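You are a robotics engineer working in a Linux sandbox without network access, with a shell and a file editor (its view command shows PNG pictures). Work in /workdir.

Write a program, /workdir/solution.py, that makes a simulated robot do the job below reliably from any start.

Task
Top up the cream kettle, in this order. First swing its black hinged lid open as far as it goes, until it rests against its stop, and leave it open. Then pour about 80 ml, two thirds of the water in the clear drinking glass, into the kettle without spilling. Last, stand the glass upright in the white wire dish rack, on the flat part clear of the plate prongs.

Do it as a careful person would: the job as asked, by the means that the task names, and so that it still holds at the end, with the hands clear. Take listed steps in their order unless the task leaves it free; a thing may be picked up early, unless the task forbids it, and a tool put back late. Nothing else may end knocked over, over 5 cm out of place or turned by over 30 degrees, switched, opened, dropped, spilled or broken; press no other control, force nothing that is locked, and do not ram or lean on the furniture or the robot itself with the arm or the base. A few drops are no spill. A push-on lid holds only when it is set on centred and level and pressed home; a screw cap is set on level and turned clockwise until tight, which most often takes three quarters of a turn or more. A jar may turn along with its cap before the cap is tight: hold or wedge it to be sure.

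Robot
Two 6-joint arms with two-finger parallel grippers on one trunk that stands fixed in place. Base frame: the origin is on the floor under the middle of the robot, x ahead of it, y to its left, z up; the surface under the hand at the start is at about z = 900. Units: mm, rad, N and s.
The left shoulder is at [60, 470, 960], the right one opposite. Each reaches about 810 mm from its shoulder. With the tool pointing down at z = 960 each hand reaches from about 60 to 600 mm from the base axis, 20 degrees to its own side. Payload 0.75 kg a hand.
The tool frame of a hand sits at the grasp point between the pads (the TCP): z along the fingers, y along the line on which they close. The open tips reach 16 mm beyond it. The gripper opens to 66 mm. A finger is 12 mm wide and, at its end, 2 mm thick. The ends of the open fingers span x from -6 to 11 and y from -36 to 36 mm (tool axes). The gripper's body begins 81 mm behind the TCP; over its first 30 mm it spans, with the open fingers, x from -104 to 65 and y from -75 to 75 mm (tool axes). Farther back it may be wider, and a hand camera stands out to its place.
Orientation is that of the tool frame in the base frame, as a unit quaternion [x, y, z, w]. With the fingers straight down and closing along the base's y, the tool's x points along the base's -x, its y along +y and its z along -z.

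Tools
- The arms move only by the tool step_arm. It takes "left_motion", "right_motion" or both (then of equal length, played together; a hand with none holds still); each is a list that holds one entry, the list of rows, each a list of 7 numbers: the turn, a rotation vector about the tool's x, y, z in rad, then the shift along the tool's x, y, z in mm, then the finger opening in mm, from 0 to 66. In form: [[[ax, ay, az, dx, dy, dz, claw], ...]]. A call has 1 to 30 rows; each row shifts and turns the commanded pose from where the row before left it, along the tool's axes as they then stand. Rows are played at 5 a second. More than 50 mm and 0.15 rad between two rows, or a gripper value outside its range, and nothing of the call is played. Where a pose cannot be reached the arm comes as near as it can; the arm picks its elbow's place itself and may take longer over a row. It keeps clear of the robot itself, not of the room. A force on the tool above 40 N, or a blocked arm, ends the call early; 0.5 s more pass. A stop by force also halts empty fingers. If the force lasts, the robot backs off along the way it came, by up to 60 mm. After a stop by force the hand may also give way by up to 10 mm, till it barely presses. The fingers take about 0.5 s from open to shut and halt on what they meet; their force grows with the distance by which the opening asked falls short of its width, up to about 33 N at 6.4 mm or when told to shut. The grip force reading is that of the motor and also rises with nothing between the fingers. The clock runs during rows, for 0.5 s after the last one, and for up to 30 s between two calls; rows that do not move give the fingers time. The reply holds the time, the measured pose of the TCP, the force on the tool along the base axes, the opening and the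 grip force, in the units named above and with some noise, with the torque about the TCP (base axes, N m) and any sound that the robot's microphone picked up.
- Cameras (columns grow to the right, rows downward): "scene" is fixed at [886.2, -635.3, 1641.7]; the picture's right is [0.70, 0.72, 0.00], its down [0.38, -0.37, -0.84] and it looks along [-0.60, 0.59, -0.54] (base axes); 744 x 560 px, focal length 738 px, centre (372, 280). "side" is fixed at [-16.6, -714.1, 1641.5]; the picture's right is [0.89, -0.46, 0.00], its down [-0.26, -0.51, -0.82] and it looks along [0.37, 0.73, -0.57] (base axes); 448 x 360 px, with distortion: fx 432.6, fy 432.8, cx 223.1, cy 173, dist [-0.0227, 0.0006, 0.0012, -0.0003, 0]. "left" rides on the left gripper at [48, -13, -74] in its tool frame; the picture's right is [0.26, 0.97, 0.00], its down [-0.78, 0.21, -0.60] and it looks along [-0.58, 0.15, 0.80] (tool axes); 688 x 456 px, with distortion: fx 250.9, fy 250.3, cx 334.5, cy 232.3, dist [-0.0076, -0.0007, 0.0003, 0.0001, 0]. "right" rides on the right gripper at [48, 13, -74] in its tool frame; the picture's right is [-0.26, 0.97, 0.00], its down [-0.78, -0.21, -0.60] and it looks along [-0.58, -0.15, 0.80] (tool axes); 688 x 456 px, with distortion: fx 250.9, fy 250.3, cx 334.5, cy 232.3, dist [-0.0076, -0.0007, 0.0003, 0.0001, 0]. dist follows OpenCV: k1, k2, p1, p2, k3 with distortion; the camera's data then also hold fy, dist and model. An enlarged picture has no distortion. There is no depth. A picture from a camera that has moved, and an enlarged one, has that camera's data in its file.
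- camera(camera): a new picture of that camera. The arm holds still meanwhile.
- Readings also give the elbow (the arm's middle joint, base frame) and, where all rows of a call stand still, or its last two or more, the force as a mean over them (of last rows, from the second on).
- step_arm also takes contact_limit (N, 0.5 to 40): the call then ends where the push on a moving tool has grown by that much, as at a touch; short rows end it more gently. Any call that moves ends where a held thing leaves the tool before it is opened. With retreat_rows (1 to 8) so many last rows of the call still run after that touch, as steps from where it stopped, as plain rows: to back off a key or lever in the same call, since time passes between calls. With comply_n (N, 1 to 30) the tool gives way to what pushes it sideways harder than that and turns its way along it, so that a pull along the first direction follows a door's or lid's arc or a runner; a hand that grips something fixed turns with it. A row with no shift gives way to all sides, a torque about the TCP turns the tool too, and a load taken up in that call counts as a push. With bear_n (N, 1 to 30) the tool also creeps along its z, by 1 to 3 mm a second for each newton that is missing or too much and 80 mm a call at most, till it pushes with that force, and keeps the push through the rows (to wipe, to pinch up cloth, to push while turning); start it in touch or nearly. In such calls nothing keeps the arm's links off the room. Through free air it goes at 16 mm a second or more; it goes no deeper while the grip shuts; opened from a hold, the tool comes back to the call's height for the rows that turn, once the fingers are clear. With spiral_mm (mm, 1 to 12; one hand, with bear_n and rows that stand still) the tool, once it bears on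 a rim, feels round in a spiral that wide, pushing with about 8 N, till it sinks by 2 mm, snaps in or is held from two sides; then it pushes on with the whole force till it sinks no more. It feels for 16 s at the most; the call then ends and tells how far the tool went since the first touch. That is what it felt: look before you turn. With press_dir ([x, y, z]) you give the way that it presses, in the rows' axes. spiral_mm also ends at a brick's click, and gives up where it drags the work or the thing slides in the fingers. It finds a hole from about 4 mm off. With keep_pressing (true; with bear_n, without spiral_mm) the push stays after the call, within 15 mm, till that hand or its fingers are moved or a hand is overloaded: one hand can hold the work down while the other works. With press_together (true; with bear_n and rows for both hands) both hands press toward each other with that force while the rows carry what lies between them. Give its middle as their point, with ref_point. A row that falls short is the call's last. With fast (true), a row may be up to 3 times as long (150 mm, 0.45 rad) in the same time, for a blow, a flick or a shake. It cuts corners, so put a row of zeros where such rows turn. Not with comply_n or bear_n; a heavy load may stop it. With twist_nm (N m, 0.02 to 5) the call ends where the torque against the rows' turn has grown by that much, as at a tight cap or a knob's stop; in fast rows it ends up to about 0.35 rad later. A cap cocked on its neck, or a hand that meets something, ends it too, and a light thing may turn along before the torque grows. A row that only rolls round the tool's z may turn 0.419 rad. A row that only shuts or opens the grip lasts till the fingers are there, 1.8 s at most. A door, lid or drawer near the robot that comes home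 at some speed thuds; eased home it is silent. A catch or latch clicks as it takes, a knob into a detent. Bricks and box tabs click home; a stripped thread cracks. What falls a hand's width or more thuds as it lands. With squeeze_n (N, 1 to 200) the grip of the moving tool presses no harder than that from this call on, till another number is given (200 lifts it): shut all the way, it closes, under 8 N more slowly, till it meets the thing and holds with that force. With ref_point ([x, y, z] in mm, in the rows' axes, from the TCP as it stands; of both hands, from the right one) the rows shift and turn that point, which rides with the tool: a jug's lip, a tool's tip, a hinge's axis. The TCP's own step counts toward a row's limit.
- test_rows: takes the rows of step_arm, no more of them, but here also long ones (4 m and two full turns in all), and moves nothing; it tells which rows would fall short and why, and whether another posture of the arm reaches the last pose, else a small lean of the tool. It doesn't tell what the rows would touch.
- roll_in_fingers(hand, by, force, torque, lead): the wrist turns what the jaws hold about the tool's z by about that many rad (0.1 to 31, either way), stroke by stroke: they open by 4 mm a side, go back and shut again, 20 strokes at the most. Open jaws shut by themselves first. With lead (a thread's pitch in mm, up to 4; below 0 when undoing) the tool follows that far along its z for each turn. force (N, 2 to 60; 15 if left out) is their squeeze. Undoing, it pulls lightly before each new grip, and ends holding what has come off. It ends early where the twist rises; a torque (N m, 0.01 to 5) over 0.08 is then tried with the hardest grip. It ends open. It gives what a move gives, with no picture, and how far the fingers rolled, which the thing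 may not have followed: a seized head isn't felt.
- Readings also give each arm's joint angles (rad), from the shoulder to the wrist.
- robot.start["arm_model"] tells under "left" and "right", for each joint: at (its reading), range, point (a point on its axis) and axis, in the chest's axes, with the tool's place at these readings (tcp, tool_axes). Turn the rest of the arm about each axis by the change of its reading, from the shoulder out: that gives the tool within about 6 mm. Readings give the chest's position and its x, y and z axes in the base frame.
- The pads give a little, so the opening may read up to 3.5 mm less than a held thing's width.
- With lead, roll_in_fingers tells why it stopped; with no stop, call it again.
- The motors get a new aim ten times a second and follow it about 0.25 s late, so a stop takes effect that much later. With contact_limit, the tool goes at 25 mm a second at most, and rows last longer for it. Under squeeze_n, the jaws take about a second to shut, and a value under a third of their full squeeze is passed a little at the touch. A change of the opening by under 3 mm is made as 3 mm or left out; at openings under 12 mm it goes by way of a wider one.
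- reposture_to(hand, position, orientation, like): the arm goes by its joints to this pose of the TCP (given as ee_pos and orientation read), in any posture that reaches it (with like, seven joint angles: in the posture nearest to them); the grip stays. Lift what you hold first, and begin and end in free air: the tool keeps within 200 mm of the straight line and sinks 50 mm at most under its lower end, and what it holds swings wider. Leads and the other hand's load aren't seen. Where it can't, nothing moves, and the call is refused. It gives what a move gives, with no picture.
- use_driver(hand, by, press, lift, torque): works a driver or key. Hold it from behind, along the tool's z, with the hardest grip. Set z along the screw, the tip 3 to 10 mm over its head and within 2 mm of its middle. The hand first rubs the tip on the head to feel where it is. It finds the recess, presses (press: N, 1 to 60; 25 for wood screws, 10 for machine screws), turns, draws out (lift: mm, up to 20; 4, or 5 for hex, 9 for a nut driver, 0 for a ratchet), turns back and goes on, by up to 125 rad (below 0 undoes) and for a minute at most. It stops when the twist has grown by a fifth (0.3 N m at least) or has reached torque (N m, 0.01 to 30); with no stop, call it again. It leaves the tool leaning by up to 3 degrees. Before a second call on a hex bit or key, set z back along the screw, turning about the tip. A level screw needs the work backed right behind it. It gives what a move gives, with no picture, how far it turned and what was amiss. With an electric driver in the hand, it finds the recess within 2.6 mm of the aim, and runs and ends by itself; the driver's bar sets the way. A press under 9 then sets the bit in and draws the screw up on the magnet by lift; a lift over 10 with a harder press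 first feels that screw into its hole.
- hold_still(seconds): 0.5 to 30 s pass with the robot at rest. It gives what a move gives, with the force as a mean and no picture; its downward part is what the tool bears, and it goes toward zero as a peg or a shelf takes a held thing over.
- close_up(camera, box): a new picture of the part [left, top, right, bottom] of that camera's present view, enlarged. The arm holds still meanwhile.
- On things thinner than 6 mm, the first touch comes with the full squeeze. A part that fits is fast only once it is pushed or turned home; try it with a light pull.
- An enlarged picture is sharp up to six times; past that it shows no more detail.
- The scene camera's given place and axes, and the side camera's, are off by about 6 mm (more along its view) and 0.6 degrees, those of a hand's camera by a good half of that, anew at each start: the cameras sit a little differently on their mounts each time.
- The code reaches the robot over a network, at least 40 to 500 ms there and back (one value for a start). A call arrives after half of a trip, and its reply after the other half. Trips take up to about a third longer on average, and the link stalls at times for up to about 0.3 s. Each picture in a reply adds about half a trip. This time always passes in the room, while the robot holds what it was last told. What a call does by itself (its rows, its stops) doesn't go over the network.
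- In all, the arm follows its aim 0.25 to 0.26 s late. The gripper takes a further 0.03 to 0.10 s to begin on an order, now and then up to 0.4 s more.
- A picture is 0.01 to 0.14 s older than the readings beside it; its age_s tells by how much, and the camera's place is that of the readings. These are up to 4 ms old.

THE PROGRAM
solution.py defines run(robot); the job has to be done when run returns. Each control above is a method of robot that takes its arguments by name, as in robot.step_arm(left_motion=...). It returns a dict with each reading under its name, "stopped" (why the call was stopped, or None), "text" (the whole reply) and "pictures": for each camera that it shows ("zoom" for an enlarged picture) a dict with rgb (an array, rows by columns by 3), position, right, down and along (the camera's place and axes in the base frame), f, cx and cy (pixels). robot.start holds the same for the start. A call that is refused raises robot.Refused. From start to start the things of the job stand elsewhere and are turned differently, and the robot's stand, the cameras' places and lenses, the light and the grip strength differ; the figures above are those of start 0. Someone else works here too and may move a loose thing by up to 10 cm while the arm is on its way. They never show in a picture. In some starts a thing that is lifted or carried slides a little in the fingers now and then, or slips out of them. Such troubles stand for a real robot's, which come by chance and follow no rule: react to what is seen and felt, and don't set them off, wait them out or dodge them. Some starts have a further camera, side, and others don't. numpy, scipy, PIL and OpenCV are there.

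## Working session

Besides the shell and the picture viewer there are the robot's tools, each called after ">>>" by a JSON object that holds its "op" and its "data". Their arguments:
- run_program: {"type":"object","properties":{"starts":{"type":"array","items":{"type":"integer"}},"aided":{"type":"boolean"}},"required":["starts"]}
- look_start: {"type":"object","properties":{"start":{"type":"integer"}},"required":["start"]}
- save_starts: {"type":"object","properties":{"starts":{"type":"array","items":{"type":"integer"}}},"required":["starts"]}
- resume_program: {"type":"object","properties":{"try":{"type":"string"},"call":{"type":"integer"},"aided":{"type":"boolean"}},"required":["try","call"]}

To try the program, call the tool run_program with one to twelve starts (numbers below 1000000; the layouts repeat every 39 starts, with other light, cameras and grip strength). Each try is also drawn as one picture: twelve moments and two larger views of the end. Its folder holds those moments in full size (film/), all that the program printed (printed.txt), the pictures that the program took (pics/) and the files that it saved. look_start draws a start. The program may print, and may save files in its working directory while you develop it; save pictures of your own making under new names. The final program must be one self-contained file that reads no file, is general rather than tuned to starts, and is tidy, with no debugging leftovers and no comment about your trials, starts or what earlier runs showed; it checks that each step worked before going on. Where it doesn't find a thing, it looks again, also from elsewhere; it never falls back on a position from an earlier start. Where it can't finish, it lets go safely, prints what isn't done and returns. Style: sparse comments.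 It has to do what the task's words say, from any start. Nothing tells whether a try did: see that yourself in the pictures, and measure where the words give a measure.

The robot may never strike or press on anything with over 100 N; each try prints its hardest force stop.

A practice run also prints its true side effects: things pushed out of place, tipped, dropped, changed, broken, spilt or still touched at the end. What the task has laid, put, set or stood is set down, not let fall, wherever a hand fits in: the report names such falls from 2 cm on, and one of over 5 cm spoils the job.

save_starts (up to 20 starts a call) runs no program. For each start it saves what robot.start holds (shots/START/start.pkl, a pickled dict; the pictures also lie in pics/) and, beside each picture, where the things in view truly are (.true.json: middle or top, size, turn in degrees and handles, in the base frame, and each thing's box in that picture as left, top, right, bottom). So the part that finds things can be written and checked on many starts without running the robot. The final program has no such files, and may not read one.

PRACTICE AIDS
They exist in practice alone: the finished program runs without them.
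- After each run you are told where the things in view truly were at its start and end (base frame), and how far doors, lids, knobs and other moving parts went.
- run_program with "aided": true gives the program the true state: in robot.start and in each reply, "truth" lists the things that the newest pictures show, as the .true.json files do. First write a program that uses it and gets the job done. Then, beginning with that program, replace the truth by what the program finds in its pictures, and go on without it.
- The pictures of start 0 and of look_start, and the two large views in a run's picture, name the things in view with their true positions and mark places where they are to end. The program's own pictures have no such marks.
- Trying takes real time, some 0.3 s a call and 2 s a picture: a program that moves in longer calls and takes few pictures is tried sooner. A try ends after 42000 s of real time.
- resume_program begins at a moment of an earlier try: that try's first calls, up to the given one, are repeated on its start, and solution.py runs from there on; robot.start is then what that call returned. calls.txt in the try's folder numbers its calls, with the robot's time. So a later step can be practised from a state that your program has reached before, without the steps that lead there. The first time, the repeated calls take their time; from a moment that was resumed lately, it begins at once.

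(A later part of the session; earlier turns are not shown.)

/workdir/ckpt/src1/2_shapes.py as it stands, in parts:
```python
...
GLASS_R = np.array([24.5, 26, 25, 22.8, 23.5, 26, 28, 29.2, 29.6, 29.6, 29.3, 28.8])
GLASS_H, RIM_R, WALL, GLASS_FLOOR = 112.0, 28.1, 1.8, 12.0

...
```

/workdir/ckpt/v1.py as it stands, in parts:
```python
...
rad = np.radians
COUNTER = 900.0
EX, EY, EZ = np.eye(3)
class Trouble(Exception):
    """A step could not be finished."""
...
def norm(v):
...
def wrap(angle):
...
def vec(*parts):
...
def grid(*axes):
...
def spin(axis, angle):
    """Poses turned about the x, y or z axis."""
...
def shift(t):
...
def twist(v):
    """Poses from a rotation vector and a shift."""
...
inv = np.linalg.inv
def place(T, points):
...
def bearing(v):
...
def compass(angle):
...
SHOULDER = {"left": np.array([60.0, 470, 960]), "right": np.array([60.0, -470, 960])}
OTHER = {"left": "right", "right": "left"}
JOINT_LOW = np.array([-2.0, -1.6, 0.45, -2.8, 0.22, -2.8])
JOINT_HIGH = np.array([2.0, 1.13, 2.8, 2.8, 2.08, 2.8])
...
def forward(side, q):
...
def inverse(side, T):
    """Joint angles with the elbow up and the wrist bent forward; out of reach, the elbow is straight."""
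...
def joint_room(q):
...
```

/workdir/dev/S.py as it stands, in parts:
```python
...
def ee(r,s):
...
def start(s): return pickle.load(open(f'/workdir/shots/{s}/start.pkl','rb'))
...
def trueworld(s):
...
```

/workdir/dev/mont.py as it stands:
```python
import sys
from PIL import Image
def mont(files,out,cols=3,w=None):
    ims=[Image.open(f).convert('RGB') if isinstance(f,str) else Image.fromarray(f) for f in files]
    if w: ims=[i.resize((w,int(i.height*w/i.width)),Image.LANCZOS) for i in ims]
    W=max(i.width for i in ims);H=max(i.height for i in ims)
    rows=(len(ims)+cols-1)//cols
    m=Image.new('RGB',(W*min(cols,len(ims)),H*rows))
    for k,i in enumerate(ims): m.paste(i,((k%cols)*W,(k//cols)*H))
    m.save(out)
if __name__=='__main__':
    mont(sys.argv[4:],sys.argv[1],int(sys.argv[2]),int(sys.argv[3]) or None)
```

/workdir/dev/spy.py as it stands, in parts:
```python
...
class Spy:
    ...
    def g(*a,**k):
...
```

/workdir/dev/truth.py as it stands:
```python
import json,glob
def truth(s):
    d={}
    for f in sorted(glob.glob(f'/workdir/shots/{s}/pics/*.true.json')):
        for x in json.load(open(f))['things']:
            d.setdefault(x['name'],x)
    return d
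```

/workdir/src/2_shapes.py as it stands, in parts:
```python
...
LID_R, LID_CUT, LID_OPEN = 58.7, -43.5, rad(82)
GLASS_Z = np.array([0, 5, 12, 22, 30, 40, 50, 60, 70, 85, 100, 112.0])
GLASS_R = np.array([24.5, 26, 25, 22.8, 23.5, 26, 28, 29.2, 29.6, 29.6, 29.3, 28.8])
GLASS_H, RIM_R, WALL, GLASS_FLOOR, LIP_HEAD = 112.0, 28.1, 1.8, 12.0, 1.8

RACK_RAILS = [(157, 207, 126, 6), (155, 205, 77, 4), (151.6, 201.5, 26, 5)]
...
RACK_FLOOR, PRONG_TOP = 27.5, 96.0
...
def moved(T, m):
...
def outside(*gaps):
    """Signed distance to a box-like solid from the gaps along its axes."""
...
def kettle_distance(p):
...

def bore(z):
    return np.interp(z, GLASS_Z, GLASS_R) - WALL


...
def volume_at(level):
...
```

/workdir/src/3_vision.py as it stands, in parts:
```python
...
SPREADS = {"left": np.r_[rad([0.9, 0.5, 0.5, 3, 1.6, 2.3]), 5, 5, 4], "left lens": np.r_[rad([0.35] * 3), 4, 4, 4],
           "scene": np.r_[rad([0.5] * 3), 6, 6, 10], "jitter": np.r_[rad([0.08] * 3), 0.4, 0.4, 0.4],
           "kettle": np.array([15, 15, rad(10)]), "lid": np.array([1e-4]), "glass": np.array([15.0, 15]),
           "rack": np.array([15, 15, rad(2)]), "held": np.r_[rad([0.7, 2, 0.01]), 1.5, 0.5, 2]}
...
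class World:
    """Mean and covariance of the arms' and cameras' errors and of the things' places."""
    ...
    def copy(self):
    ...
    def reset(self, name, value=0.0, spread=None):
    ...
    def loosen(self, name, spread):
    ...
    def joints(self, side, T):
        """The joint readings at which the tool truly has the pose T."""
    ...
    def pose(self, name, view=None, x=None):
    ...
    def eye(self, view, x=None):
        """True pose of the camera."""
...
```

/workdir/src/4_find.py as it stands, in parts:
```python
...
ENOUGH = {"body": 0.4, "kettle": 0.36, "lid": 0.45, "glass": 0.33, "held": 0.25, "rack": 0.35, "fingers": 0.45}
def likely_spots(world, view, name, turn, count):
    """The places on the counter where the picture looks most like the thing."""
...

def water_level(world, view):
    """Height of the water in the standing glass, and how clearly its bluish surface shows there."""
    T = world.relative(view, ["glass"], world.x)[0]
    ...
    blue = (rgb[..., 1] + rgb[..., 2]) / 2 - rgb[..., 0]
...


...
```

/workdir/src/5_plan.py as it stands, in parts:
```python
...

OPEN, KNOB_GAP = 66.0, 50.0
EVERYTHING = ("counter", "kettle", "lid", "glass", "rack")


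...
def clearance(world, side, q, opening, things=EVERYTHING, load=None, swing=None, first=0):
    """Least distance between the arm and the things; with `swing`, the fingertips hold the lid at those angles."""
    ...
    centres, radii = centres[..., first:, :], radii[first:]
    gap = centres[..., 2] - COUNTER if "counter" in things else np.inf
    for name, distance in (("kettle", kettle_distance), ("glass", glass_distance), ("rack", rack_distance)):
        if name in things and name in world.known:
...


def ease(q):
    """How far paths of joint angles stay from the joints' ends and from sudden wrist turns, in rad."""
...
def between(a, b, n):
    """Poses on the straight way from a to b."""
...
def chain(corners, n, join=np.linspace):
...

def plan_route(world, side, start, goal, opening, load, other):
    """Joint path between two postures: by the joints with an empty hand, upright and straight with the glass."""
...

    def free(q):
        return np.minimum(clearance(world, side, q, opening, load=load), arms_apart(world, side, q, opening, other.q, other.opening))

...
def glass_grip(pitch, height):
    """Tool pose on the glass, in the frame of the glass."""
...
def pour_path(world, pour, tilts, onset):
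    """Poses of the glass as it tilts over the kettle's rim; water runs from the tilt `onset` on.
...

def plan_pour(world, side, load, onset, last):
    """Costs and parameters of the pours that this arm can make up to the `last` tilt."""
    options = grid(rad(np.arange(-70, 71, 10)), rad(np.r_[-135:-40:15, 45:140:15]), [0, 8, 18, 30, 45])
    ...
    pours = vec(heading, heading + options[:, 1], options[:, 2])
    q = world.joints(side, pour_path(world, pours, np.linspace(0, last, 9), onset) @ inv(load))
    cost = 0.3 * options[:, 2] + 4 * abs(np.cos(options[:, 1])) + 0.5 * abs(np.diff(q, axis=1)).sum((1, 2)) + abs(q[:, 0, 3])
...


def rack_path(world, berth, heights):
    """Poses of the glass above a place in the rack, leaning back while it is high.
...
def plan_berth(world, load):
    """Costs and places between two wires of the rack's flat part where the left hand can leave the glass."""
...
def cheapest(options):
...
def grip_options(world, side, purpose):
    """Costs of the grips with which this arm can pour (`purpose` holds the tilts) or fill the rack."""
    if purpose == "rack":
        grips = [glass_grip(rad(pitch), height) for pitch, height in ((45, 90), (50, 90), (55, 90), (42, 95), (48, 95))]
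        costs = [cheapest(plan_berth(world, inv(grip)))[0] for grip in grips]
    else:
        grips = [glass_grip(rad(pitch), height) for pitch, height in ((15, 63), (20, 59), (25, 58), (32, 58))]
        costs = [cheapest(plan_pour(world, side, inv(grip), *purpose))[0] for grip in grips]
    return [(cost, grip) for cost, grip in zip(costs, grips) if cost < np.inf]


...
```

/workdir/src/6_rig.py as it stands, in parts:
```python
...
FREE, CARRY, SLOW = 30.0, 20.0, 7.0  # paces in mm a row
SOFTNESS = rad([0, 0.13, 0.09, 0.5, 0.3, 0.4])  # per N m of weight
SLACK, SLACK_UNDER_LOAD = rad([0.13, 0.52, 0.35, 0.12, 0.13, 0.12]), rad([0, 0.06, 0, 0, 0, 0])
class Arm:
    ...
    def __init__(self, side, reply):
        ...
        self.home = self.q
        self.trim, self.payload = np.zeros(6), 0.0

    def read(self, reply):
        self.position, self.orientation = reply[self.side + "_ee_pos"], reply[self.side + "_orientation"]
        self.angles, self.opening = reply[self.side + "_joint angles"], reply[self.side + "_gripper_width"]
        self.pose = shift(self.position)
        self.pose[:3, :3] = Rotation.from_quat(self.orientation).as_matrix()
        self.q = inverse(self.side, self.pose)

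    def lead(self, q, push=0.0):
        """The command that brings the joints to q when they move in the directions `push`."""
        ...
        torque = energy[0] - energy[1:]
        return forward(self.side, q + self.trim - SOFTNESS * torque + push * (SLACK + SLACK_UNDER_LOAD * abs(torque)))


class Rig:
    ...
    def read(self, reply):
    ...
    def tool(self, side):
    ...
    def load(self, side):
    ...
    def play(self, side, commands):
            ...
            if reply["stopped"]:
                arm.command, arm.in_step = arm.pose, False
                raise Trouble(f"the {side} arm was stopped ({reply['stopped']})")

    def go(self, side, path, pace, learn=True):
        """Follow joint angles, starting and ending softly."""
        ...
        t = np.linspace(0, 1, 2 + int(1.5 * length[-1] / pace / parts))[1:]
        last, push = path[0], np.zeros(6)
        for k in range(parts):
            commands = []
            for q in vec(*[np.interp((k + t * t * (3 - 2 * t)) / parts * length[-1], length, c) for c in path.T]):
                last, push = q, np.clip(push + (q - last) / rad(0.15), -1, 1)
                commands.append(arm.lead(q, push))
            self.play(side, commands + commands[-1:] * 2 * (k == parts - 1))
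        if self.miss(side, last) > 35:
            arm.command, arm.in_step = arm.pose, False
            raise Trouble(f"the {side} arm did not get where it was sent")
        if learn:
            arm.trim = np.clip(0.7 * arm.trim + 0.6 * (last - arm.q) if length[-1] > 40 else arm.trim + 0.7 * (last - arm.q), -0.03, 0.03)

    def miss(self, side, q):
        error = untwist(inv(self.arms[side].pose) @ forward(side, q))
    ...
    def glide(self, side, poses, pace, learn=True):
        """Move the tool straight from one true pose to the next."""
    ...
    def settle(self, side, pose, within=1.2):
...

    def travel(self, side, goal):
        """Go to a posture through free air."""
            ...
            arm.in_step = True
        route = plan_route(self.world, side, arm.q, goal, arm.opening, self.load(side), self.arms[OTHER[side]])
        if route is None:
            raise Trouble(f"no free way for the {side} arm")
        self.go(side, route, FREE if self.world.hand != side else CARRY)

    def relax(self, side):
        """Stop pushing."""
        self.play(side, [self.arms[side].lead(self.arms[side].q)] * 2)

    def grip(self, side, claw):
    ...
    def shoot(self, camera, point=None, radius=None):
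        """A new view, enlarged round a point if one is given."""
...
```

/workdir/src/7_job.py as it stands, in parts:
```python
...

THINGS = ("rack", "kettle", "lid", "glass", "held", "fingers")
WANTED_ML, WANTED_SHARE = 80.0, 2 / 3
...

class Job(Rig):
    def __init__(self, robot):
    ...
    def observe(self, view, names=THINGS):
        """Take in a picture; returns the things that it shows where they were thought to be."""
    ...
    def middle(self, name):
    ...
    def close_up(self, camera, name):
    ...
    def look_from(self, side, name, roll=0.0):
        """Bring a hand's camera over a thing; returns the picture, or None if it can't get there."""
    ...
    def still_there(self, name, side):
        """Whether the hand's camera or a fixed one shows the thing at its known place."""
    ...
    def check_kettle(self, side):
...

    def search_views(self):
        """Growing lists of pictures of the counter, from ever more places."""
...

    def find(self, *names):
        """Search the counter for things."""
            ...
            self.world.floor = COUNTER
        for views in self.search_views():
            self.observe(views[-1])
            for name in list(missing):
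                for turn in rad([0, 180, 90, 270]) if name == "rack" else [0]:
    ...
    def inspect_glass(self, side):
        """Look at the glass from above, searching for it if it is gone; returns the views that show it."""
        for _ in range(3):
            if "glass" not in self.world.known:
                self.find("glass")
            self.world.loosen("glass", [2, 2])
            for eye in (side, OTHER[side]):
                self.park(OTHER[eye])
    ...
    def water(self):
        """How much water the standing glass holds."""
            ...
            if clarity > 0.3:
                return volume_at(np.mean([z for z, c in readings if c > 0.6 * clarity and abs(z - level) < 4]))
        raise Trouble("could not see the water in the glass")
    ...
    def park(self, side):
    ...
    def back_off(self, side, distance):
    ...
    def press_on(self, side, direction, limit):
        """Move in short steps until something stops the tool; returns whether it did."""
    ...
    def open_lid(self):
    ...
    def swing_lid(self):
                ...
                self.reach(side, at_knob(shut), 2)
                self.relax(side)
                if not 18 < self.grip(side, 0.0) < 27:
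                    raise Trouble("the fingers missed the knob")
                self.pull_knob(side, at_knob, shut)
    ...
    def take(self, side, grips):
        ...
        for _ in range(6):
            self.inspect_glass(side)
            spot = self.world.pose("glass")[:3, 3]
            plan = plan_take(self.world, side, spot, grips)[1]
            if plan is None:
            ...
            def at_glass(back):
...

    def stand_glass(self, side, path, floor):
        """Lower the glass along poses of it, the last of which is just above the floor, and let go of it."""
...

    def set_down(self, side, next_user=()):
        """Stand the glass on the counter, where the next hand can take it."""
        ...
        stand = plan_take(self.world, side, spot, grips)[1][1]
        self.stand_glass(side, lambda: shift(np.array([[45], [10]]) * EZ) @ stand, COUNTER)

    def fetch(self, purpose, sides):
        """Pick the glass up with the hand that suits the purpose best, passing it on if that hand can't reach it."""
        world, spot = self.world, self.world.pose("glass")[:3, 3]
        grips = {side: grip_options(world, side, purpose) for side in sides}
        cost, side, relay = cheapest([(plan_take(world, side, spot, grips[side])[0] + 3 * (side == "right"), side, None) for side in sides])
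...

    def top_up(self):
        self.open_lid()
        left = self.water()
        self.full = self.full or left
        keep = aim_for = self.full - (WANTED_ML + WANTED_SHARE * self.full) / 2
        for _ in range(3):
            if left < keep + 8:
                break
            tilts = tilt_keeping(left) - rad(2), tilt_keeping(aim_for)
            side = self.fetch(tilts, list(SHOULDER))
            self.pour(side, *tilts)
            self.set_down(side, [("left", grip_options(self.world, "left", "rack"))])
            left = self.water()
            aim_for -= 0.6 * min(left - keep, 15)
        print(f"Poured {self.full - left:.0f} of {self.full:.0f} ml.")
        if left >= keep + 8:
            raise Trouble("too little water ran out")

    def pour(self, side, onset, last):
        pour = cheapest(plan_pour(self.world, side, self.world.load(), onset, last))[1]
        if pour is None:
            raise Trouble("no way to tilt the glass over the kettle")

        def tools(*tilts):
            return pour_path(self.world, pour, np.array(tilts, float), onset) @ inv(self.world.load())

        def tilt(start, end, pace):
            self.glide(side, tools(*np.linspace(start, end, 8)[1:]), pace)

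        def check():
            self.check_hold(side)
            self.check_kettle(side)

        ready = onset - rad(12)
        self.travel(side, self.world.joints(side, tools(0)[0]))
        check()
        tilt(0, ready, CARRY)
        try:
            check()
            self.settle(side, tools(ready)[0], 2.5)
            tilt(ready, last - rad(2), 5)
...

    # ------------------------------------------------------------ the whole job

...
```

```bash
cd /workdir
cat > dev/ed.py <<'E'
def sub(f,a,b):
    f='/workdir/src/'+f; s=open(f).read(); assert s.count(a)==1,(f,a,s.count(a)); open(f,'w').write(s.replace(a,b))
def cut(f,a,b,new):
    f='/workdir/src/'+f; s=open(f).read(); assert s.count(a)==1,(f,a,s.count(a)); i=s.index(a); j=s.index(b,i+1) if b else len(s); open(f,'w').write(s[:i]+new+s[j:])
E
cd dev && python - <<'E'
from ed import *
S,P,R,J='2_shapes.py','5_plan.py','6_rig.py','7_job.py'
sub(S,'GLASS_H, RIM_R, WALL, GLASS_FLOOR, LIP_HEAD = 112.0, 28.1, 1.8, 12.0, 1.8','GLASS_H, RIM_R, WALL, GLASS_FLOOR = 112.0, 28.1, 1.8, 12.0')
cut(S,'def bore(z):',None,'''# ---------------------------------------------------------------- water

def bore(z):
    return np.interp(z, GLASS_Z, GLASS_R) - WALL


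def volume_below(point, tilt):
    """How much of the tilted glass's inside lies lower than a point of it."""
    size = 1.5
    across = np.arange(-30, 30, size) + size / 2
    cells = grid(across, across, np.arange(GLASS_FLOOR + size / 2, GLASS_H, size))
    depth = (cells[norm(cells[:, :2]) < bore(cells[:, 2])] - point) @ [np.sin(tilt), 0, -np.cos(tilt)]
    return np.clip(depth / size + 0.5, 0, 1).sum() * size ** 3 / 1000


TILTS = rad(np.arange(100, 10, -2.0))
CAPACITY = [volume_below([bore(GLASS_H), 0, GLASS_H], tilt) for tilt in TILTS]
WEIR = 0.03  # the flow over the lip in ml a second, per square of the ml above it
ROW_TIME = 0.2


def pouring_tilts(volume, keep):
    """The tilt at which water starts to run, and the tilts, row by row, that leave `keep` in the glass.

    A trickle would cling to the glass and drip off beside the kettle, so the pour is brisk and ends sharply.
    """
    onset = np.interp(volume, CAPACITY, TILTS)
    ready = onset - rad(12)

    def rows(last):
        out = np.linspace(ready + rad(2), last, 1 + int((last - ready) / rad(4)))
        return np.r_[ready, out, [last] * 3, np.arange(last - rad(8), ready, -rad(8)), ready, ready]

    def kept(last):
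        left = volume
        for capacity in np.interp(-rows(last), -TILTS, CAPACITY):
            excess = max(left - capacity, 0)
            left -= excess - excess / (1 + WEIR * excess * ROW_TIME)
        return left

    return onset, rows(min(np.arange(onset, rad(95), rad(0.25)), key=lambda last: abs(kept(last) - keep)))


''')
sub(P,'''    gap = centres[..., 2] - COUNTER if "counter" in things else np.inf
''','''    gap = outside(CUPBOARD[0] - centres[..., 0], CUPBOARD[1] - centres[..., 2])
    if "counter" in things:
        gap = np.minimum(gap, centres[..., 2] - COUNTER)
''')
sub(P,'OPEN, KNOB_GAP = 66.0, 50.0\n','OPEN, KNOB_GAP = 66.0, 50.0\nCUPBOARD = 450.0, 1500.0  # wall cupboards may hang beyond this x and z\n')
cut(P,'def plan_route(','    def free(q):','''def carrying_paths(side, a, b):
    """Ways for the glass from one pose to another: up, round the shoulder and down."""
    swivel = shift(SHOULDER[side])
    yaws = [bearing(T[:3, 3] - SHOULDER[side]) for T in (a, b)]
    a, b = (inv(swivel @ spin(2, yaw)) @ T for yaw, T in zip(yaws, (a, b)))
    swing = swivel @ spin(2, np.interp(range(40), [9, 30], yaws))
    for rise, pull_a, pull_b, turn in grid([0, 40, 90, 150, 210], [-60, 0, 70, 140], [-60, 0, 70, 140], [0, 1, 2]):
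        top = max(a[2, 3], b[2, 3]) + rise
        c, d = (shift([-pull, 0, top - T[2, 3]]) @ T for T, pull in ((a, pull_a), (b, pull_b)))
        way = between(c, d, 3)
        way[1, :3, :3] = way[int(turn), :3, :3]
        yield swing @ chain([a, *way, b], 10, between)


def plan_route(world, side, start, goal, opening, load, other):
    """Joint path between two postures: by the joints with an empty hand, upright with the glass."""
    if load is None:
        back = -np.eye(6)[1]
        q = np.array([chain([start, start + a * back, goal + b * back, goal], 10)
                      for a, b in grid([0, 0.15, 0.3, 0.5, 0.8], [0, 0.15, 0.3, 0.5, 0.8])])
    else:
        paths = carrying_paths(side, *(world.tool(side, q) @ load for q in (start, goal)))
        q = world.joints(side, np.array(list(paths)) @ inv(load))

''')
sub(P,'''def plan_pour(world, side, load, onset, last):
    """Costs and parameters of the pours that this arm can make up to the `last` tilt."""''','''def plan_pour(world, side, load, onset, tilts):
    """Costs and parameters of the pours that this arm can make."""''')
sub(P,'np.linspace(0, last, 9), onset)','np.linspace(0, max(tilts), 9), onset)')
cut(P,'    if purpose == "rack":','    else:\n        grips = [glass_grip(rad(pitch), height) for pitch, height in ((15','''    if purpose == "rack":
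        shapes = ((60, 80), (50, 80), (55, 85), (45, 85), (45, 90), (50, 90), (55, 90), (42, 95), (48, 95))
        grips = [glass_grip(rad(pitch), height) for pitch, height in shapes]
        costs = [cheapest(plan_berth(world, inv(grip)))[0] + 0.6 * (grip[2, 3] - 77) for grip in grips]
''')

# rig
sub(R,'''        self.trim, self.payload = np.zeros(6), 0.0
''','''        self.trim, self.slack, self.payload = np.zeros(6), SLACK, 0.0
''')
sub(R,'''        self.position, self.orientation = reply[self.side + "_ee_pos"], reply[self.side + "_orientation"]
        self.angles, self.opening = reply[self.side + "_joint angles"], reply[self.side + "_gripper_width"]
        self.pose = shift(self.position)
        self.pose[:3, :3] = Rotation.from_quat(self.orientation).as_matrix()
''','''        self.angles, self.opening = reply[self.side + "_joint angles"], reply[self.side + "_gripper_width"]
        self.pose = shift(reply[self.side + "_ee_pos"])
        self.pose[:3, :3] = Rotation.from_quat(reply[self.side + "_orientation"]).as_matrix()
''')
sub(R,'''push * (SLACK + SLACK_UNDER_LOAD * abs(torque)))
''','''push * (self.slack + SLACK_UNDER_LOAD * abs(torque)))

    def learn(self, error, push):
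        self.trim = np.clip(self.trim + 0.5 * error, -0.03, 0.03)
        self.slack = np.clip(self.slack + 0.3 * error * push, 0.3 * SLACK, 2.5 * SLACK)
''')
sub(R,'''                arm.command, arm.in_step = arm.pose, False
                raise Trouble(f"the {side} arm was stopped ({reply['stopped']})")
''','''                for each in self.arms.values():
                    each.command, each.in_step = each.pose, False
                raise Trouble(f"the {side} arm was stopped ({reply['stopped']})")

    def follow(self, side, path):
        """Play joint angles, one set a row; returns the directions in which the joints last moved."""
        arm, commands = self.arms[side], []
        last, push = arm.q, np.zeros(6)
        for q in path:
            last, push = q, np.clip(push + (q - last) / rad(0.15), -1, 1)
            commands.append(arm.lead(q, push))
        self.play(side, commands)
        if self.miss(side, last) > 35:
            arm.command, arm.in_step = arm.pose, False
            raise Trouble(f"the {side} arm did not get where it was sent")
        return push
''')
cut(R,'        last, push = path[0], np.zeros(6)\n','    def miss(','''        for k in range(parts):
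            along = (k + np.r_[t * t * (3 - 2 * t), 1, 1]) / parts * length[-1]
            push = self.follow(side, vec(*[np.interp(along, length, c) for c in path.T]))
        error = path[-1] - arm.q
        if abs(error).max() > rad(2):
            arm.in_step = arm.in_step and not learn
        elif learn:
            arm.learn(error, push)

''')
cut(R,'    def travel(self','        route = plan_route','''    def resync(self, side):
        """Rows build on the robot's own last command; this makes it known again."""
        arm = self.arms[side]
        arm.trim, arm.in_step = np.zeros(6), True
        arm.command = arm.lead(arm.q)
        self.read(self.robot.reposture_to(hand=side, position=arm.command[:3, 3].tolist(), like=arm.angles,
                                          orientation=Rotation.from_matrix(arm.command[:3, :3]).as_quat().tolist()))

    def travel(self, side, goal):
        """Go to a posture through free air."""
        arm = self.arms[side]
        if not arm.in_step:
            self.resync(side)
''')
sub(R,'''        self.go(side, route, FREE if self.world.hand != side else CARRY)
''','''        self.go(side, route, FREE if self.world.hand != side else CARRY)
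        if not arm.in_step:
            self.resync(side)
            self.go(side, goal, SLOW)
''')

# job
cut(J,'THINGS = (','class Job','''THINGS = ("rack", "kettle", "lid", "glass", "fingers")
WANTED_ML, WANTED_SHARE, LEEWAY_ML = 80.0, 2 / 3, 12.0
SLIDE = np.r_[rad([0.7, 6, 0.01]), 3, 0.5, 14]  # how the glass may slide in the fingers
SEARCH_POSTURES = [("left", [-0.71, -0.43, 1.29, 0.12, 1.9, -0.1]), ("right", [0.77, -0.35, 1.26, 0.09, 1.75, -0.15]),
                   ("left", [-0.9, -0.1, 0.95, 0.1, 1.9, 0.3]), ("left", [-0.3, -0.35, 1.2, 0, 1.9, -0.3]),
                   ("right", [1.1, -0.1, 0.95, 0, 1.85, 0])]


''')
cut(J,'    def search_views(self):','    def find(','''    def search_views(self, missing):
        """Lists of pictures of the counter from ever more places, enlarged where the glass may be."""
        views = [self.shoot("scene")]
        for side, posture in SEARCH_POSTURES:
            if side != self.world.hand:
                self.park(OTHER[side])
                self.travel(side, np.array(posture))
                views = views[:1] + views[1:][-1:] + [self.shoot(side)]
                self.observe(views[-1])
                yield views
                for spot in likely_spots(self.world, views[-1], "glass", 0, 3):
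                    if "glass" in missing:
                        yield [self.shoot(side, spot + 56 * EZ, 110), *views]

''')
sub(J,'''        for views in self.search_views():
            self.observe(views[-1])
''','''        for views in self.search_views(missing):
''')
sub(J,'''            self.inspect_glass(side)
            spot = self''','''            self.inspect_glass(side)
            self.check_kettle(side)
            spot = self''')
cut(J,'''            else:
                self.relax(side)
                if 50 <''','    def stand_glass','''            else:
                if self.lift(side, at_glass(0), grip):
                    return self.check_kettle(side)
            self.glide(side, [at_glass(100)], 2 * SLOW)
        raise Trouble("could not pick up the glass")

    def lift(self, side, pose, grip):
        """Close the fingers on the glass and raise it; if it does not come along as gripped, let it stand."""
        world = self.world
        if self.miss(side, world.joints(side, pose)) > 4:
            return False
        self.relax(side)
        if 50 < self.grip(side, 0.0) < 62:
            world.hand, world.grip, self.arms[side].payload = side, inv(grip), 0.25
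            world.reset("held")
            world.known.discard("glass")
            self.glide(side, [shift(35 * EZ) @ pose], SLOW)
            if self.check_hold(side) < 10:
                return True
            self.touch_down(side, 35)
        self.drop_hold(side)
        return False

    def drop_hold(self, side):
        """Open the fingers; the glass is taken to stand below where it was held."""
        world, arm = self.world, self.arms[side]
        if world.hand == side:
            world.reset("glass", self.middle("held")[:2], [3, 3])
            world.known.discard("held")
            world.hand, world.grip, arm.payload = None, None, 0.0
            world.floor = COUNTER + RACK_FLOOR * (abs(self.place_in_rack()) < RACK_RAILS[0][:2]).all()
        self.relax(side)
        self.grip(side, OPEN)

    def place_in_rack(self):
        return (inv(self.world.pose("rack")) @ self.world.pose("glass"))[:2, 3]

    def check_hold(self, side):
        """See how the glass now lies in the fingers; returns how far it has slid since it was gripped."""
        if self.arms[side].opening < 45:
            raise Trouble("the glass slipped out of the fingers")
        self.world.loosen("held", SPREADS["held"])
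        views = [self.close_up(camera, "held") for camera in self.fixed] + [self.shoot(side)]
        slid = self.world.copy()
        slid.loosen("held", SLIDE)
        trials = [held_in(self.world, views, 0.15)] + [held_in(slid, views[k:] + views[:k], 0) for k in range(len(views))]
        self.world = max(trials, key=lambda trial: trial[0])[1]
        return norm(self.world["held"][3:])

    def touch_down(self, side, height):
        """Lower the glass, from at most that height, until it stands."""
        if not self.press_on(side, -EZ, height + 30):
            raise Trouble("the glass found nothing to stand on")

''')
cut(J,'    def stand_glass','    def set_down','''    def stand_glass(self, side, path, retreat):
        """Lower the glass along poses of it, the last of which is just above the floor, and let go of it."""
        self.travel(side, self.world.joints(side, path()[0] @ inv(self.world.load())))
        self.check_hold(side)
        self.observe(self.shoot(side))
        self.glide(side, path() @ inv(self.world.load()), 1.5 * SLOW)
        self.check_hold(side)
        self.settle(side, path()[-1] @ inv(self.world.load()))
        self.touch_down(side, 25)
        self.drop_hold(side)
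        self.back_off(side, retreat)

''')
sub(J,'@ stand, COUNTER)','@ stand, 95)')
sub(J,'''        world, spot = self.world, self.world.pose("glass")[:3, 3]
        grips = {side''','''        if "glass" not in self.world.known:
            self.inspect_glass("left")
        world, spot = self.world, self.world.pose("glass")[:3, 3]
        grips = {side''')
cut(J,'    def top_up','    # ------------------------------------------------------------ the whole job','''    def top_up(self):
        self.open_lid()
        left = self.water()
        self.full = self.full or left
        keep = self.full - (WANTED_ML + WANTED_SHARE * self.full) / 2
        if left > keep + LEEWAY_ML:
            motion = pouring_tilts(left, keep)
            side = self.fetch(motion, list(SHOULDER))
            self.pour(side, *motion)
            self.set_down(side, [("left", grip_options(self.world, "left", "rack"))])
            left = self.water()
        print(f"Poured {self.full - left:.0f} of {self.full:.0f} ml.")
        if left > keep + LEEWAY_ML:
            raise Trouble("too little water ran out")

    def pour(self, side, onset, tilts):
        pour = cheapest(plan_pour(self.world, side, self.world.load(), onset, tilts))[1]
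        if pour is None:
            raise Trouble("no way to tilt the glass over the kettle")

        def tools(tilts):
            return pour_path(self.world, pour, tilts, onset) @ inv(self.world.load())

        def check():
            if self.check_hold(side) > 14:
                raise Trouble("the glass has slid in the fingers")
            self.check_kettle(side)

        lean = np.linspace(0, tilts[0], 8)
        self.travel(side, self.world.joints(side, tools(lean)[0]))
        check()
        try:
            self.glide(side, tools(lean), CARRY)
            check()
            self.settle(side, tools(tilts)[0], 2.5)
            self.follow(side, self.world.joints(side, tools(tilts[1:])))
        finally:
            if self.arms[side].opening > 45:
                now = np.arccos(min((self.tool(side) @ self.world.load())[2, 2], 1))
                self.glide(side, tools(np.linspace(now, 0, 8)[1:]), CARRY)

    def rack_glass(self):
        if self.world.floor == COUNTER:
            self.fetch("rack", ["left"])
            berth = cheapest(plan_berth(self.world, self.world.load()))[1]
            if berth is None:
                raise Trouble("no way into the rack")
            self.stand_glass("left", lambda: rack_path(self.world, berth, np.array([130, 100, 70, 40, 10.0])), 55)
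        self.world.loosen("glass", [3, 3])
        if not self.still_there("glass", "left"):
            self.inspect_glass("left")
        self.park("left")
        if self.world.floor == COUNTER or self.place_in_rack()[0] > -GLASS_R.max():
            raise Trouble("the glass does not stand on the flat part of the rack")

''')
s=open('/workdir/src/7_job.py').read().replace('volume_at(np.mean([z for z, c in readings if c > 0.6 * clarity and abs(z - level) < 4]))','volume_below(np.mean([z for z, c in readings if c > 0.6 * clarity and abs(z - level) < 4]) * EZ, 0)'); open('/workdir/src/7_job.py','w').write(s)
sub('4_find.py','def water_level(','''def held_in(world, views, score):
    """A score for the pictures of the held glass, and the world that has taken in those that suit it."""
    for view in views:
        fitted, shares = world.fitted(view, ["held"])
        share = shares.get("held", 0)
        world, score = fitted if share > ENOUGH["held"] else world, score + share
    return score, world


def water_level(''')
E
cat > t.py <<'E'
from S import *
t=np.r_[44,46,50,54,58,62,66,70,74,78,80,80,80,80,72,64,56,48]
for k in (.02,.03,.04,.05):
  o=[]
  for left in (119,104):
    for c in np.interp(-rad(t),-TILTS,CAPACITY):
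        e=max(left-c,0); left-=e-e/(1+k*e*.2)
    o.append(round(left,1))
  print(k,o)
o,r=pouring_tilts(120,40); print(np.degrees(o),np.degrees(r))
w=World()
for s,q in SEARCH_POSTURES: T=forward(s,np.array(q)); print(s,T[:3,3],T[:3,2],joint_room(np.array(q)),clearance(w,s,np.array(q),66))
E
python t.py
```

```text
0.02 [np.float64(49.9), np.float64(49.1)]
0.03 [np.float64(42.4), np.float64(42.1)]
0.04 [np.float64(38.0), np.float64(37.8)]
0.05 [np.float64(35.1), np.float64(35.0)]
54.79607521215569 [42.8  44.8  48.85 52.91 56.96 61.02 65.07 69.13 73.18 77.24 81.3  81.3  81.3  81.3  73.3  65.3  57.3  49.3  42.8  42.8 ]
left [ 249.19  337.27 1268.81] [ 0.35 -0.15 -0.92] 0.18000000000000016 107.04585416994246
right [ 250.18 -260.95 1269.88] [ 0.27  0.38 -0.88] 0.33000000000000007 108.39389072962149
left [ 280.19  222.92 1278.44] [ 0.31 -0.24 -0.92] 0.18000000000000016 109.02600988121344
left [ 303.4   394.71 1275.51] [ 0.36 -0.11 -0.92] 0.18000000000000016 107.56504564348768
right [ 214.31 -166.82 1281.77] [ 0.19  0.38 -0.9 ] 0.22999999999999998 109.02600988121344
```

```bash
cd /workdir/dev && python - <<'E'
from ed import *
J='7_job.py'
sub(J,'''            self.drop_hold(side)
            self.back_off(side, 60)
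            self.park(side)
''','''            self.glide(side, [shift(40 * EZ) @ self.tool(side)], SLOW)
            self.drop_hold(side)
            self.park(side)
''')
sub(J,'tries=5','tries=6')
E
cat > dry.py <<'E'
# kinematic dry run of the whole job: dry.py layouts... ; layout+100*k shifts kettle and glass at random
from S import *
SOFTNESS[:]=0; SLACK[:]=0; SLACK_UNDER_LOAD[:]=0
class Fake:
    class Refused(Exception): pass
    def __init__(s,st): s.start=st; s.T={k:ee(st,k) for k in SHOULDER}; s.w={k:66 for k in SHOULDER}; s.rows=0; s.calls=0; s.grab=0
    def reply(s):
        r={'stopped':None}; s.calls+=1
        for k,T in s.T.items(): r.update({k+'_ee_pos':T[:3,3],k+'_orientation':Rotation.from_matrix(T[:3,:3]).as_quat(),k+'_joint angles':[0]*7,k+'_gripper_width':s.w[k]})
        return r
    def step_arm(s,**kw):
        for k,(rows,) in kw.items():
            k=k[:-7]
            for r in rows:
                s.T[k]=s.T[k]@twist(r[:6]); s.w[k]=r[6] if r[6] or not s.grab else s.grab; s.rows+=1
                q=inverse(k,s.T[k]); s.room=min(getattr(s,'room',9),joint_room(q))
        return s.reply()
    def reposture_to(s,**kw): return s.reply()
class Dry(Job):
    def shoot(s,*a): return 1
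    def view(s,*a): return 1
    def observe(s,v,names=THINGS): return list(names)
    def find(s,*names):
        for side,q in SEARCH_POSTURES[:1]: s.travel(side,np.array(q))
        for k in names: s.world.reset(k,s.true[k])
        s.world.reset('lid',0.0)
        for side in s.arms:
            s.park(OTHER[side])
            for roll in (.5,-.5): s.looks+=s.look_from(side,'kettle',roll) is not None
    def read_lid(s,v): s.world.reset('lid',LID_OPEN)
    def swing_lid(s): s.robot.grab=22; Job.swing_lid(s); s.robot.grab=56
    def pull_knob(s,side,at,shut): s.glide(side,at(np.linspace(0,LID_OPEN,9)),SLOW); s.world.reset('lid',LID_OPEN); s.note.append('lid:'+side[0])
    def press_on(s,side,d,l): s.glide(side,[shift(10*d)@s.tool(side)],SLOW); return True
    def check_hold(s,side): return 0
    def water(s): s.inspect_glass('left'); return 40 if s.poured else 120
    def pour(s,side,*a):
        c,p=cheapest(plan_pour(s.world,side,s.world.load(),*a)); Job.pour(s,side,*a); s.poured=True; s.note.append(f'pour:{side[0]} c{c:.0f} d{np.degrees(wrap(p[1]-p[0])):.0f} e{p[2]:.0f}')
    def lift(s,side,pose,grip): s.note.append(f'{side[0]}({np.degrees(np.arcsin(-grip[2,2])):.0f},{grip[2,3]:.0f})'); return Job.lift(s,side,pose,grip)
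def bare_spots(w,v):
    c=w.pose('glass')[:3,3]; p=c+vec(*grid(np.arange(-175,176,35),np.arange(-280,141,35)).T,0)
    return [c,*p[(p[:,0]>298)&(p[:,0]<w['rack'][0]-225)&(norm(p[:,:2]-w['kettle'][:2])>150)&(p[:,1]<w['rack'][1]+200)]]
for a in map(int,sys.argv[1:]):
    r=Fake(start(a%100)); j=Dry(r); j.true=trueworld(a%100); j.note=[]; j.poured=False; j.looks=0; t0=time.process_time(); g=np.random.default_rng(a)
    while a>=100:
        t=trueworld(a%100); k=g.choice(['kettle','glass']); t[k][:2]+=g.uniform(50,100)*compass(g.uniform(0,7))[:2]
        if 290<t['glass'][0]<t['rack'][0]-205 and 325<t['kettle'][0]<470 and kettle_distance(place(inv(shift([*t['kettle'][:2],0])@spin(2,t['kettle'][2])),np.array([[*t['glass'],z] for z in (20,60,100)]))).min()>45: j.true=t; break
    try:
        for f in (j.survey,j.open_lid,j.top_up,j.rack_glass): f()
        res='ok'
    except Trouble as e: res=f'FAIL {f.__name__}: {e}'; pickle.dump((j.world.__dict__,{k:x.q for k,x in j.arms.items()}),open(f'/tmp/dry{a}.pkl','wb'))
    print(a,res,*j.note,f'looks{j.looks} rows{r.rows} room{r.room:.2f} cpu{time.process_time()-t0:.0f}',flush=True)
E
(python dry.py $(seq 0 2 38) > a.txt 2>&1 &  python dry.py $(seq 1 2 37) > b.txt 2>&1; wait); cat a.txt b.txt | grep -v Poured | sort -n
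```

```text
                                                          ~^^
                                                          ~^^
                  ~~~~~~~~~~~~~~~^^^^^^^^
                  ~~~~~~~~~~~~~~~^^^^^^^^
                 ~~~~~~~~~^^^^^^
                 ~~~~~~~~~^^^^^^
                 ~~~~~~~~~~^^^^^^^^^^^^^^^^^^^^^^^^^^^^^^^^^^^^^^^^^^
                 ~~~~~~~~~~^^^^^^^^^^^^^^^^^^^^^^^^^^^^^^^^^^^^^^^^^^
           ^^^^^^^^^^^
           ^^^^^^^^^^^
    camera = inv(world.eye(view))
    camera = inv(world.eye(view))
    def water(s): s.inspect_glass('left'); return 40 if s.poured else 120
    def water(s): s.inspect_glass('left'); return 40 if s.poured else 120
    for f in (j.survey,j.open_lid,j.top_up,j.rack_glass): f()
    for f in (j.survey,j.open_lid,j.top_up,j.rack_glass): f()
    left = self.water()
    left = self.water()
    self.spots = bare_spots(self.world, [whole, self.shoot("scene")])
    self.spots = bare_spots(self.world, [whole, self.shoot("scene")])
    side = view.camera
    side = view.camera
  File "/workdir/dev/dry.py", line 35, in water
  File "/workdir/dev/dry.py", line 35, in water
  File "/workdir/dev/dry.py", line 48, in <module>
  File "/workdir/dev/dry.py", line 48, in <module>
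  File "/workdir/src/3_vision.py", line 161, in eye
  File "/workdir/src/3_vision.py", line 161, in eye
  File "/workdir/src/4_find.py", line 96, in bare_spots
  File "/workdir/src/4_find.py", line 96, in bare_spots
  File "/workdir/src/7_job.py", line 139, in inspect_glass
  File "/workdir/src/7_job.py", line 139, in inspect_glass
  File "/workdir/src/7_job.py", line 413, in top_up
  File "/workdir/src/7_job.py", line 413, in top_up
AttributeError: 'int' object has no attribute 'camera'
AttributeError: 'int' object has no attribute 'camera'
Traceback (most recent call last):
Traceback (most recent call last):
```

```bash
cd /workdir/dev && sed -i 's/^for a in map(int,sys.argv/import S; S.bare_spots=bare_spots\nfor a in map(int,sys.argv/' dry.py && export OMP_NUM_THREADS=1 OPENBLAS_NUM_THREADS=1; (python dry.py $(seq 0 2 38) > a.txt 2>&1 &  python dry.py $(seq 1 2 37) > b.txt 2>&1; wait); cat a.txt b.txt | grep -v Poured | sort -n | head -45
```

```text
0 ok lid:r l(32,56) pour:l c8 d-45 e8 l(60,77) looks4 rows924 room0.18 cpu16
1 ok lid:r l(25,57) pour:l c9 d-45 e8 l(60,77) looks4 rows793 room0.18 cpu15
2 ok lid:r l(32,56) pour:l c8 d-45 e8 l(60,77) looks4 rows879 room0.18 cpu17
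3 ok lid:l l(15,62) pour:l c14 d-60 e30 l(60,77) looks4 rows965 room0.18 cpu20
4 FAIL top_up: no free way for the right arm lid:l r(25,57) looks4 rows494 room0.18 cpu3
5 ok lid:r l(20,58) pour:l c10 d-60 e18 l(60,77) looks4 rows959 room0.14 cpu18
6 ok lid:l l(15,62) pour:l c23 d75 e45 l(60,77) looks4 rows888 room0.17 cpu21
7 ok lid:l l(15,62) pour:l c14 d-60 e30 l(60,77) looks4 rows818 room0.18 cpu20
8 ok lid:l l(15,62) pour:l c14 d-60 e30 l(60,77) looks4 rows837 room0.18 cpu20
9 ok lid:r l(25,57) pour:l c10 d-60 e18 l(60,77) looks4 rows834 room0.10 cpu15
10 ok lid:l l(15,62) pour:l c24 d75 e45 l(60,77) looks4 rows925 room0.08 cpu18
11 ok lid:r l(32,56) pour:l c8 d-45 e8 l(60,77) looks4 rows823 room0.18 cpu18
12 ok lid:r l(32,56) pour:l c8 d-45 e8 l(60,77) looks4 rows812 room0.18 cpu18
13 ok lid:l l(15,62) pour:l c17 d-75 e45 l(60,77) looks4 rows946 room0.18 cpu21
14 ok lid:l r(15,62) pour:r c8 d45 e8 l(60,77) looks4 rows1012 room0.12 cpu16
15 ok lid:r l(32,56) pour:l c8 d45 e8 l(60,77) looks4 rows943 room0.18 cpu27
16 ok lid:r l(25,57) pour:l c8 d-75 e18 l(60,77) looks4 rows931 room0.18 cpu22
17 ok lid:r l(32,56) pour:l c9 d-75 e18 l(55,88) looks4 rows845 room0.18 cpu18
18 ok lid:l l(15,62) pour:l c17 d60 e30 l(60,77) looks4 rows944 room0.18 cpu27
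19 FAIL top_up: no free way for the right arm lid:l r(32,56) looks4 rows493 room0.18 cpu4
20 ok lid:r l(32,56) pour:l c9 d-75 e18 l(60,77) looks4 rows887 room0.03 cpu19
21 ok lid:r l(25,57) pour:l c8 d45 e8 l(60,77) looks4 rows957 room0.18 cpu18
22 ok lid:r l(25,57) pour:l c8 d45 e8 l(60,77) looks4 rows948 room0.18 cpu24
23 FAIL top_up: no free way for the right arm lid:l l(50,88) r(25,57) looks4 rows602 room0.18 cpu9
24 ok lid:r l(25,57) pour:l c10 d-60 e18 l(60,77) looks4 rows889 room0.11 cpu23
25 ok lid:l l(15,62) pour:l c11 d45 e18 l(60,77) looks4 rows978 room0.18 cpu20
26 ok lid:r l(32,56) pour:l c8 d-45 e8 l(60,77) looks4 rows878 room0.18 cpu26
27 ok lid:r l(15,62) pour:l c11 d-45 e18 l(60,77) looks4 rows875 room0.18 cpu18
28 ok lid:l l(15,62) pour:l c13 d60 e30 l(55,88) looks4 rows923 room0.04 cpu14
29 ok lid:r l(32,56) pour:l c8 d-45 e8 l(60,77) looks4 rows846 room0.18 cpu17
30 ok lid:r l(25,57) pour:l c8 d45 e8 l(60,77) looks4 rows976 room0.18 cpu18
31 FAIL top_up: no free way for the right arm lid:l l(50,88) r(25,57) looks4 rows570 room0.15 cpu8
32 ok lid:r l(32,56) pour:l c9 d75 e18 l(60,77) looks4 rows965 room0.18 cpu23
33 ok lid:l l(15,62) pour:l c11 d-45 e18 l(60,77) looks4 rows811 room0.18 cpu23
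34 ok lid:l l(50,88) r(20,58) pour:r c8 d45 e8 l(60,77) looks4 rows1038 room0.18 cpu18
35 FAIL top_up: no free way for the right arm lid:l r(15,62) looks4 rows494 room0.18 cpu6
36 ok lid:r l(32,56) pour:l c9 d75 e18 l(60,77) looks4 rows974 room0.18 cpu27
37 ok lid:r l(32,56) pour:l c9 d-75 e18 l(60,77) looks4 rows887 room0.18 cpu26
38 ok lid:r l(15,62) pour:l c9 d-75 e18 l(60,77) looks4 rows905 room0.03 cpu26
```

```bash
cd /workdir/dev && cat > t.py <<'E'
from S import *
for a in (4,19,23,31,35):
    wd,Q=pickle.load(open(f'/tmp/dry{a}.pkl','rb')); w=World(); w.__dict__.update(wd); side='right'; m=pouring_tilts(120,40); L=w.load()
    opts=plan_pour(w,side,L,*m); P=opts[0][1]
    g=w.joints(side,pour_path(w,P,np.array([0.]),m[0])[0]@inv(L))
    print(a,w['kettle'],[(round(c),*np.degrees(p[:2]).round().tolist(),int(p[2])) for c,p in opts[:5]],'\n  ',Q[side],w.tool(side,Q[side])[:3,3],g,w.tool(side,g)[:3,3])
    q=w.joints(side,np.array(list(carrying_paths(side,w.tool(side,Q[side])@L,w.tool(side,g)@L)))@inv(L))
    e=ease(q); ok=e>0; print('   feasible',ok.sum(),len(ok),e.max(),'lim',np.bincount((np.minimum(q-JOINT_LOW,JOINT_HIGH-q).min(1)).argmin(-1)))
    if ok.any():
        c=clearance(w,side,q[ok],56,load=L); k=c[:,5:-5].min(-1).argmax(); print('   ',c[k].round().astype(int).tolist())
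E
python t.py
```

```text
4 [ 367.89 -125.33    2.25] [(10, 118.0, 163.0, 8), (10, 98.0, 158.0, 18), (10, 108.0, 168.0, 18), (11, 108.0, 168.0, 8), (11, 118.0, 163.0, 18)] 
   [ 1.4   0.79  0.95 -1.16  1.    1.5 ] [324.53 140.01 991.73] [ 0.29  0.68  0.79  1.14  1.8  -1.57] [ 486.38 -159.04 1100.27]
   feasible 38 240 0.19022801991746374 lim [  0   0 188   0  52]
    [34, 36, 27, 27, 38, 49, 51, 59, 64, 60, 49, 36, 25, 17, 8, 5, -2, -7, -6, -9, -8, 5, 17, 30, 43, 55, 68, 80, 92, 86, 86, 79, 62, 46, 30, 18, 16, 23, 21, 25]
19 [ 322.12 -143.87    1.27] [(8, 101.0, 146.0, 8), (8, 91.0, 136.0, 8), (8, 111.0, 156.0, 8), (9, 31.0, -14.0, 8), (9, 61.0, 16.0, 8)] 
   [ 1.38  0.73  1.   -1.03  1.19  1.52] [331.51  87.41 991.41] [ 0.23  0.18  1.52  1.02  1.47 -1.66] [ 425.6  -210.95 1099.95]
   feasible 93 240 0.4026275191530888 lim [  0   6 168   0  66]
    [34, 48, 43, 36, 31, 33, 27, 26, 24, 22, 13, 1, -6, -3, -6, -7, 5, 17, 29, 42, 45, 59, 70, 83, 96, 96, 96, 98, 101, 105, 107, 89, 73, 59, 47, 36, 32, 31, 31, 33]
23 [ 345.12 -124.78    1.95] [(8, 110.0, 155.0, 8), (8, 120.0, 165.0, 8), (10, 100.0, 160.0, 18), (10, 90.0, 150.0, 18), (10, 110.0, 170.0, 18)] 
   [ 1.45  0.79  0.95 -1.16  1.28  1.63] [304.7   99.33 991.73] [ 0.27  0.43  1.22  1.13  1.62 -1.68] [ 457.96 -174.22 1100.27]
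   feasible 52 240 0.2786842326733636 lim [  0   0 161   0  79]
    [34, 27, 19, 13, 12, 6, 20, 34, 36, 41, 30, 20, 12, -1, -6, -4, -7, -6, 6, 19, 28, 40, 52, 64, 77, 88, 96, 97, 99, 101, 103, 84, 65, 47, 30, 15, 10, 21, 24, 32]
31 [ 392.93 -103.85    1.88] [(8, 108.0, 153.0, 8), (10, 98.0, 143.0, 8), (10, 88.0, 148.0, 18), (10, 98.0, 158.0, 18), (10, 78.0, 138.0, 18)] 
   [ 1.4   0.74  1.05 -1.18  1.18  1.64] [328.68  92.46 991.73] [ 0.27  0.59  0.94  1.14  1.62 -1.56] [ 503.29 -158.6  1100.27]
   feasible 50 240 0.26511678868254507 lim [  0   0 181   0  59]
    [28, 21, 15, 17, 20, 38, 53, 54, 59, 90, 84, 79, 74, 71, 71, 70, 71, 73, 75, 79, 82, 89, 97, 105, 108, 94, 80, 67, 55, 45, 43, 59, 80, 86, 63, 41, 22, 22, 29, 32]
35 [322.95 -72.     1.55] [(9, 107.0, 152.0, 8), (9, 117.0, 162.0, 8), (9, 97.0, 142.0, 8), (9, 127.0, 172.0, 8), (9, 87.0, 132.0, 8)] 
   [ 1.35  0.89  0.87 -1.38  0.68  1.54] [336.29 199.77 997.22] [ 0.35  0.36  1.42  1.33  1.46 -1.76] [ 432.11 -128.82 1105.76]
   feasible 30 240 0.21072187584557797 lim [  0   0 151   0  89]
    [14, 6, 4, 19, 24, 23, 24, 56, 65, 82, 77, 70, 66, 64, 63, 62, 62, 62, 62, 64, 66, 70, 77, 84, 92, 94, 82, 71, 61, 53, 50, 69, 90, 93, 72, 53, 38, 34, 34, 31]
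```

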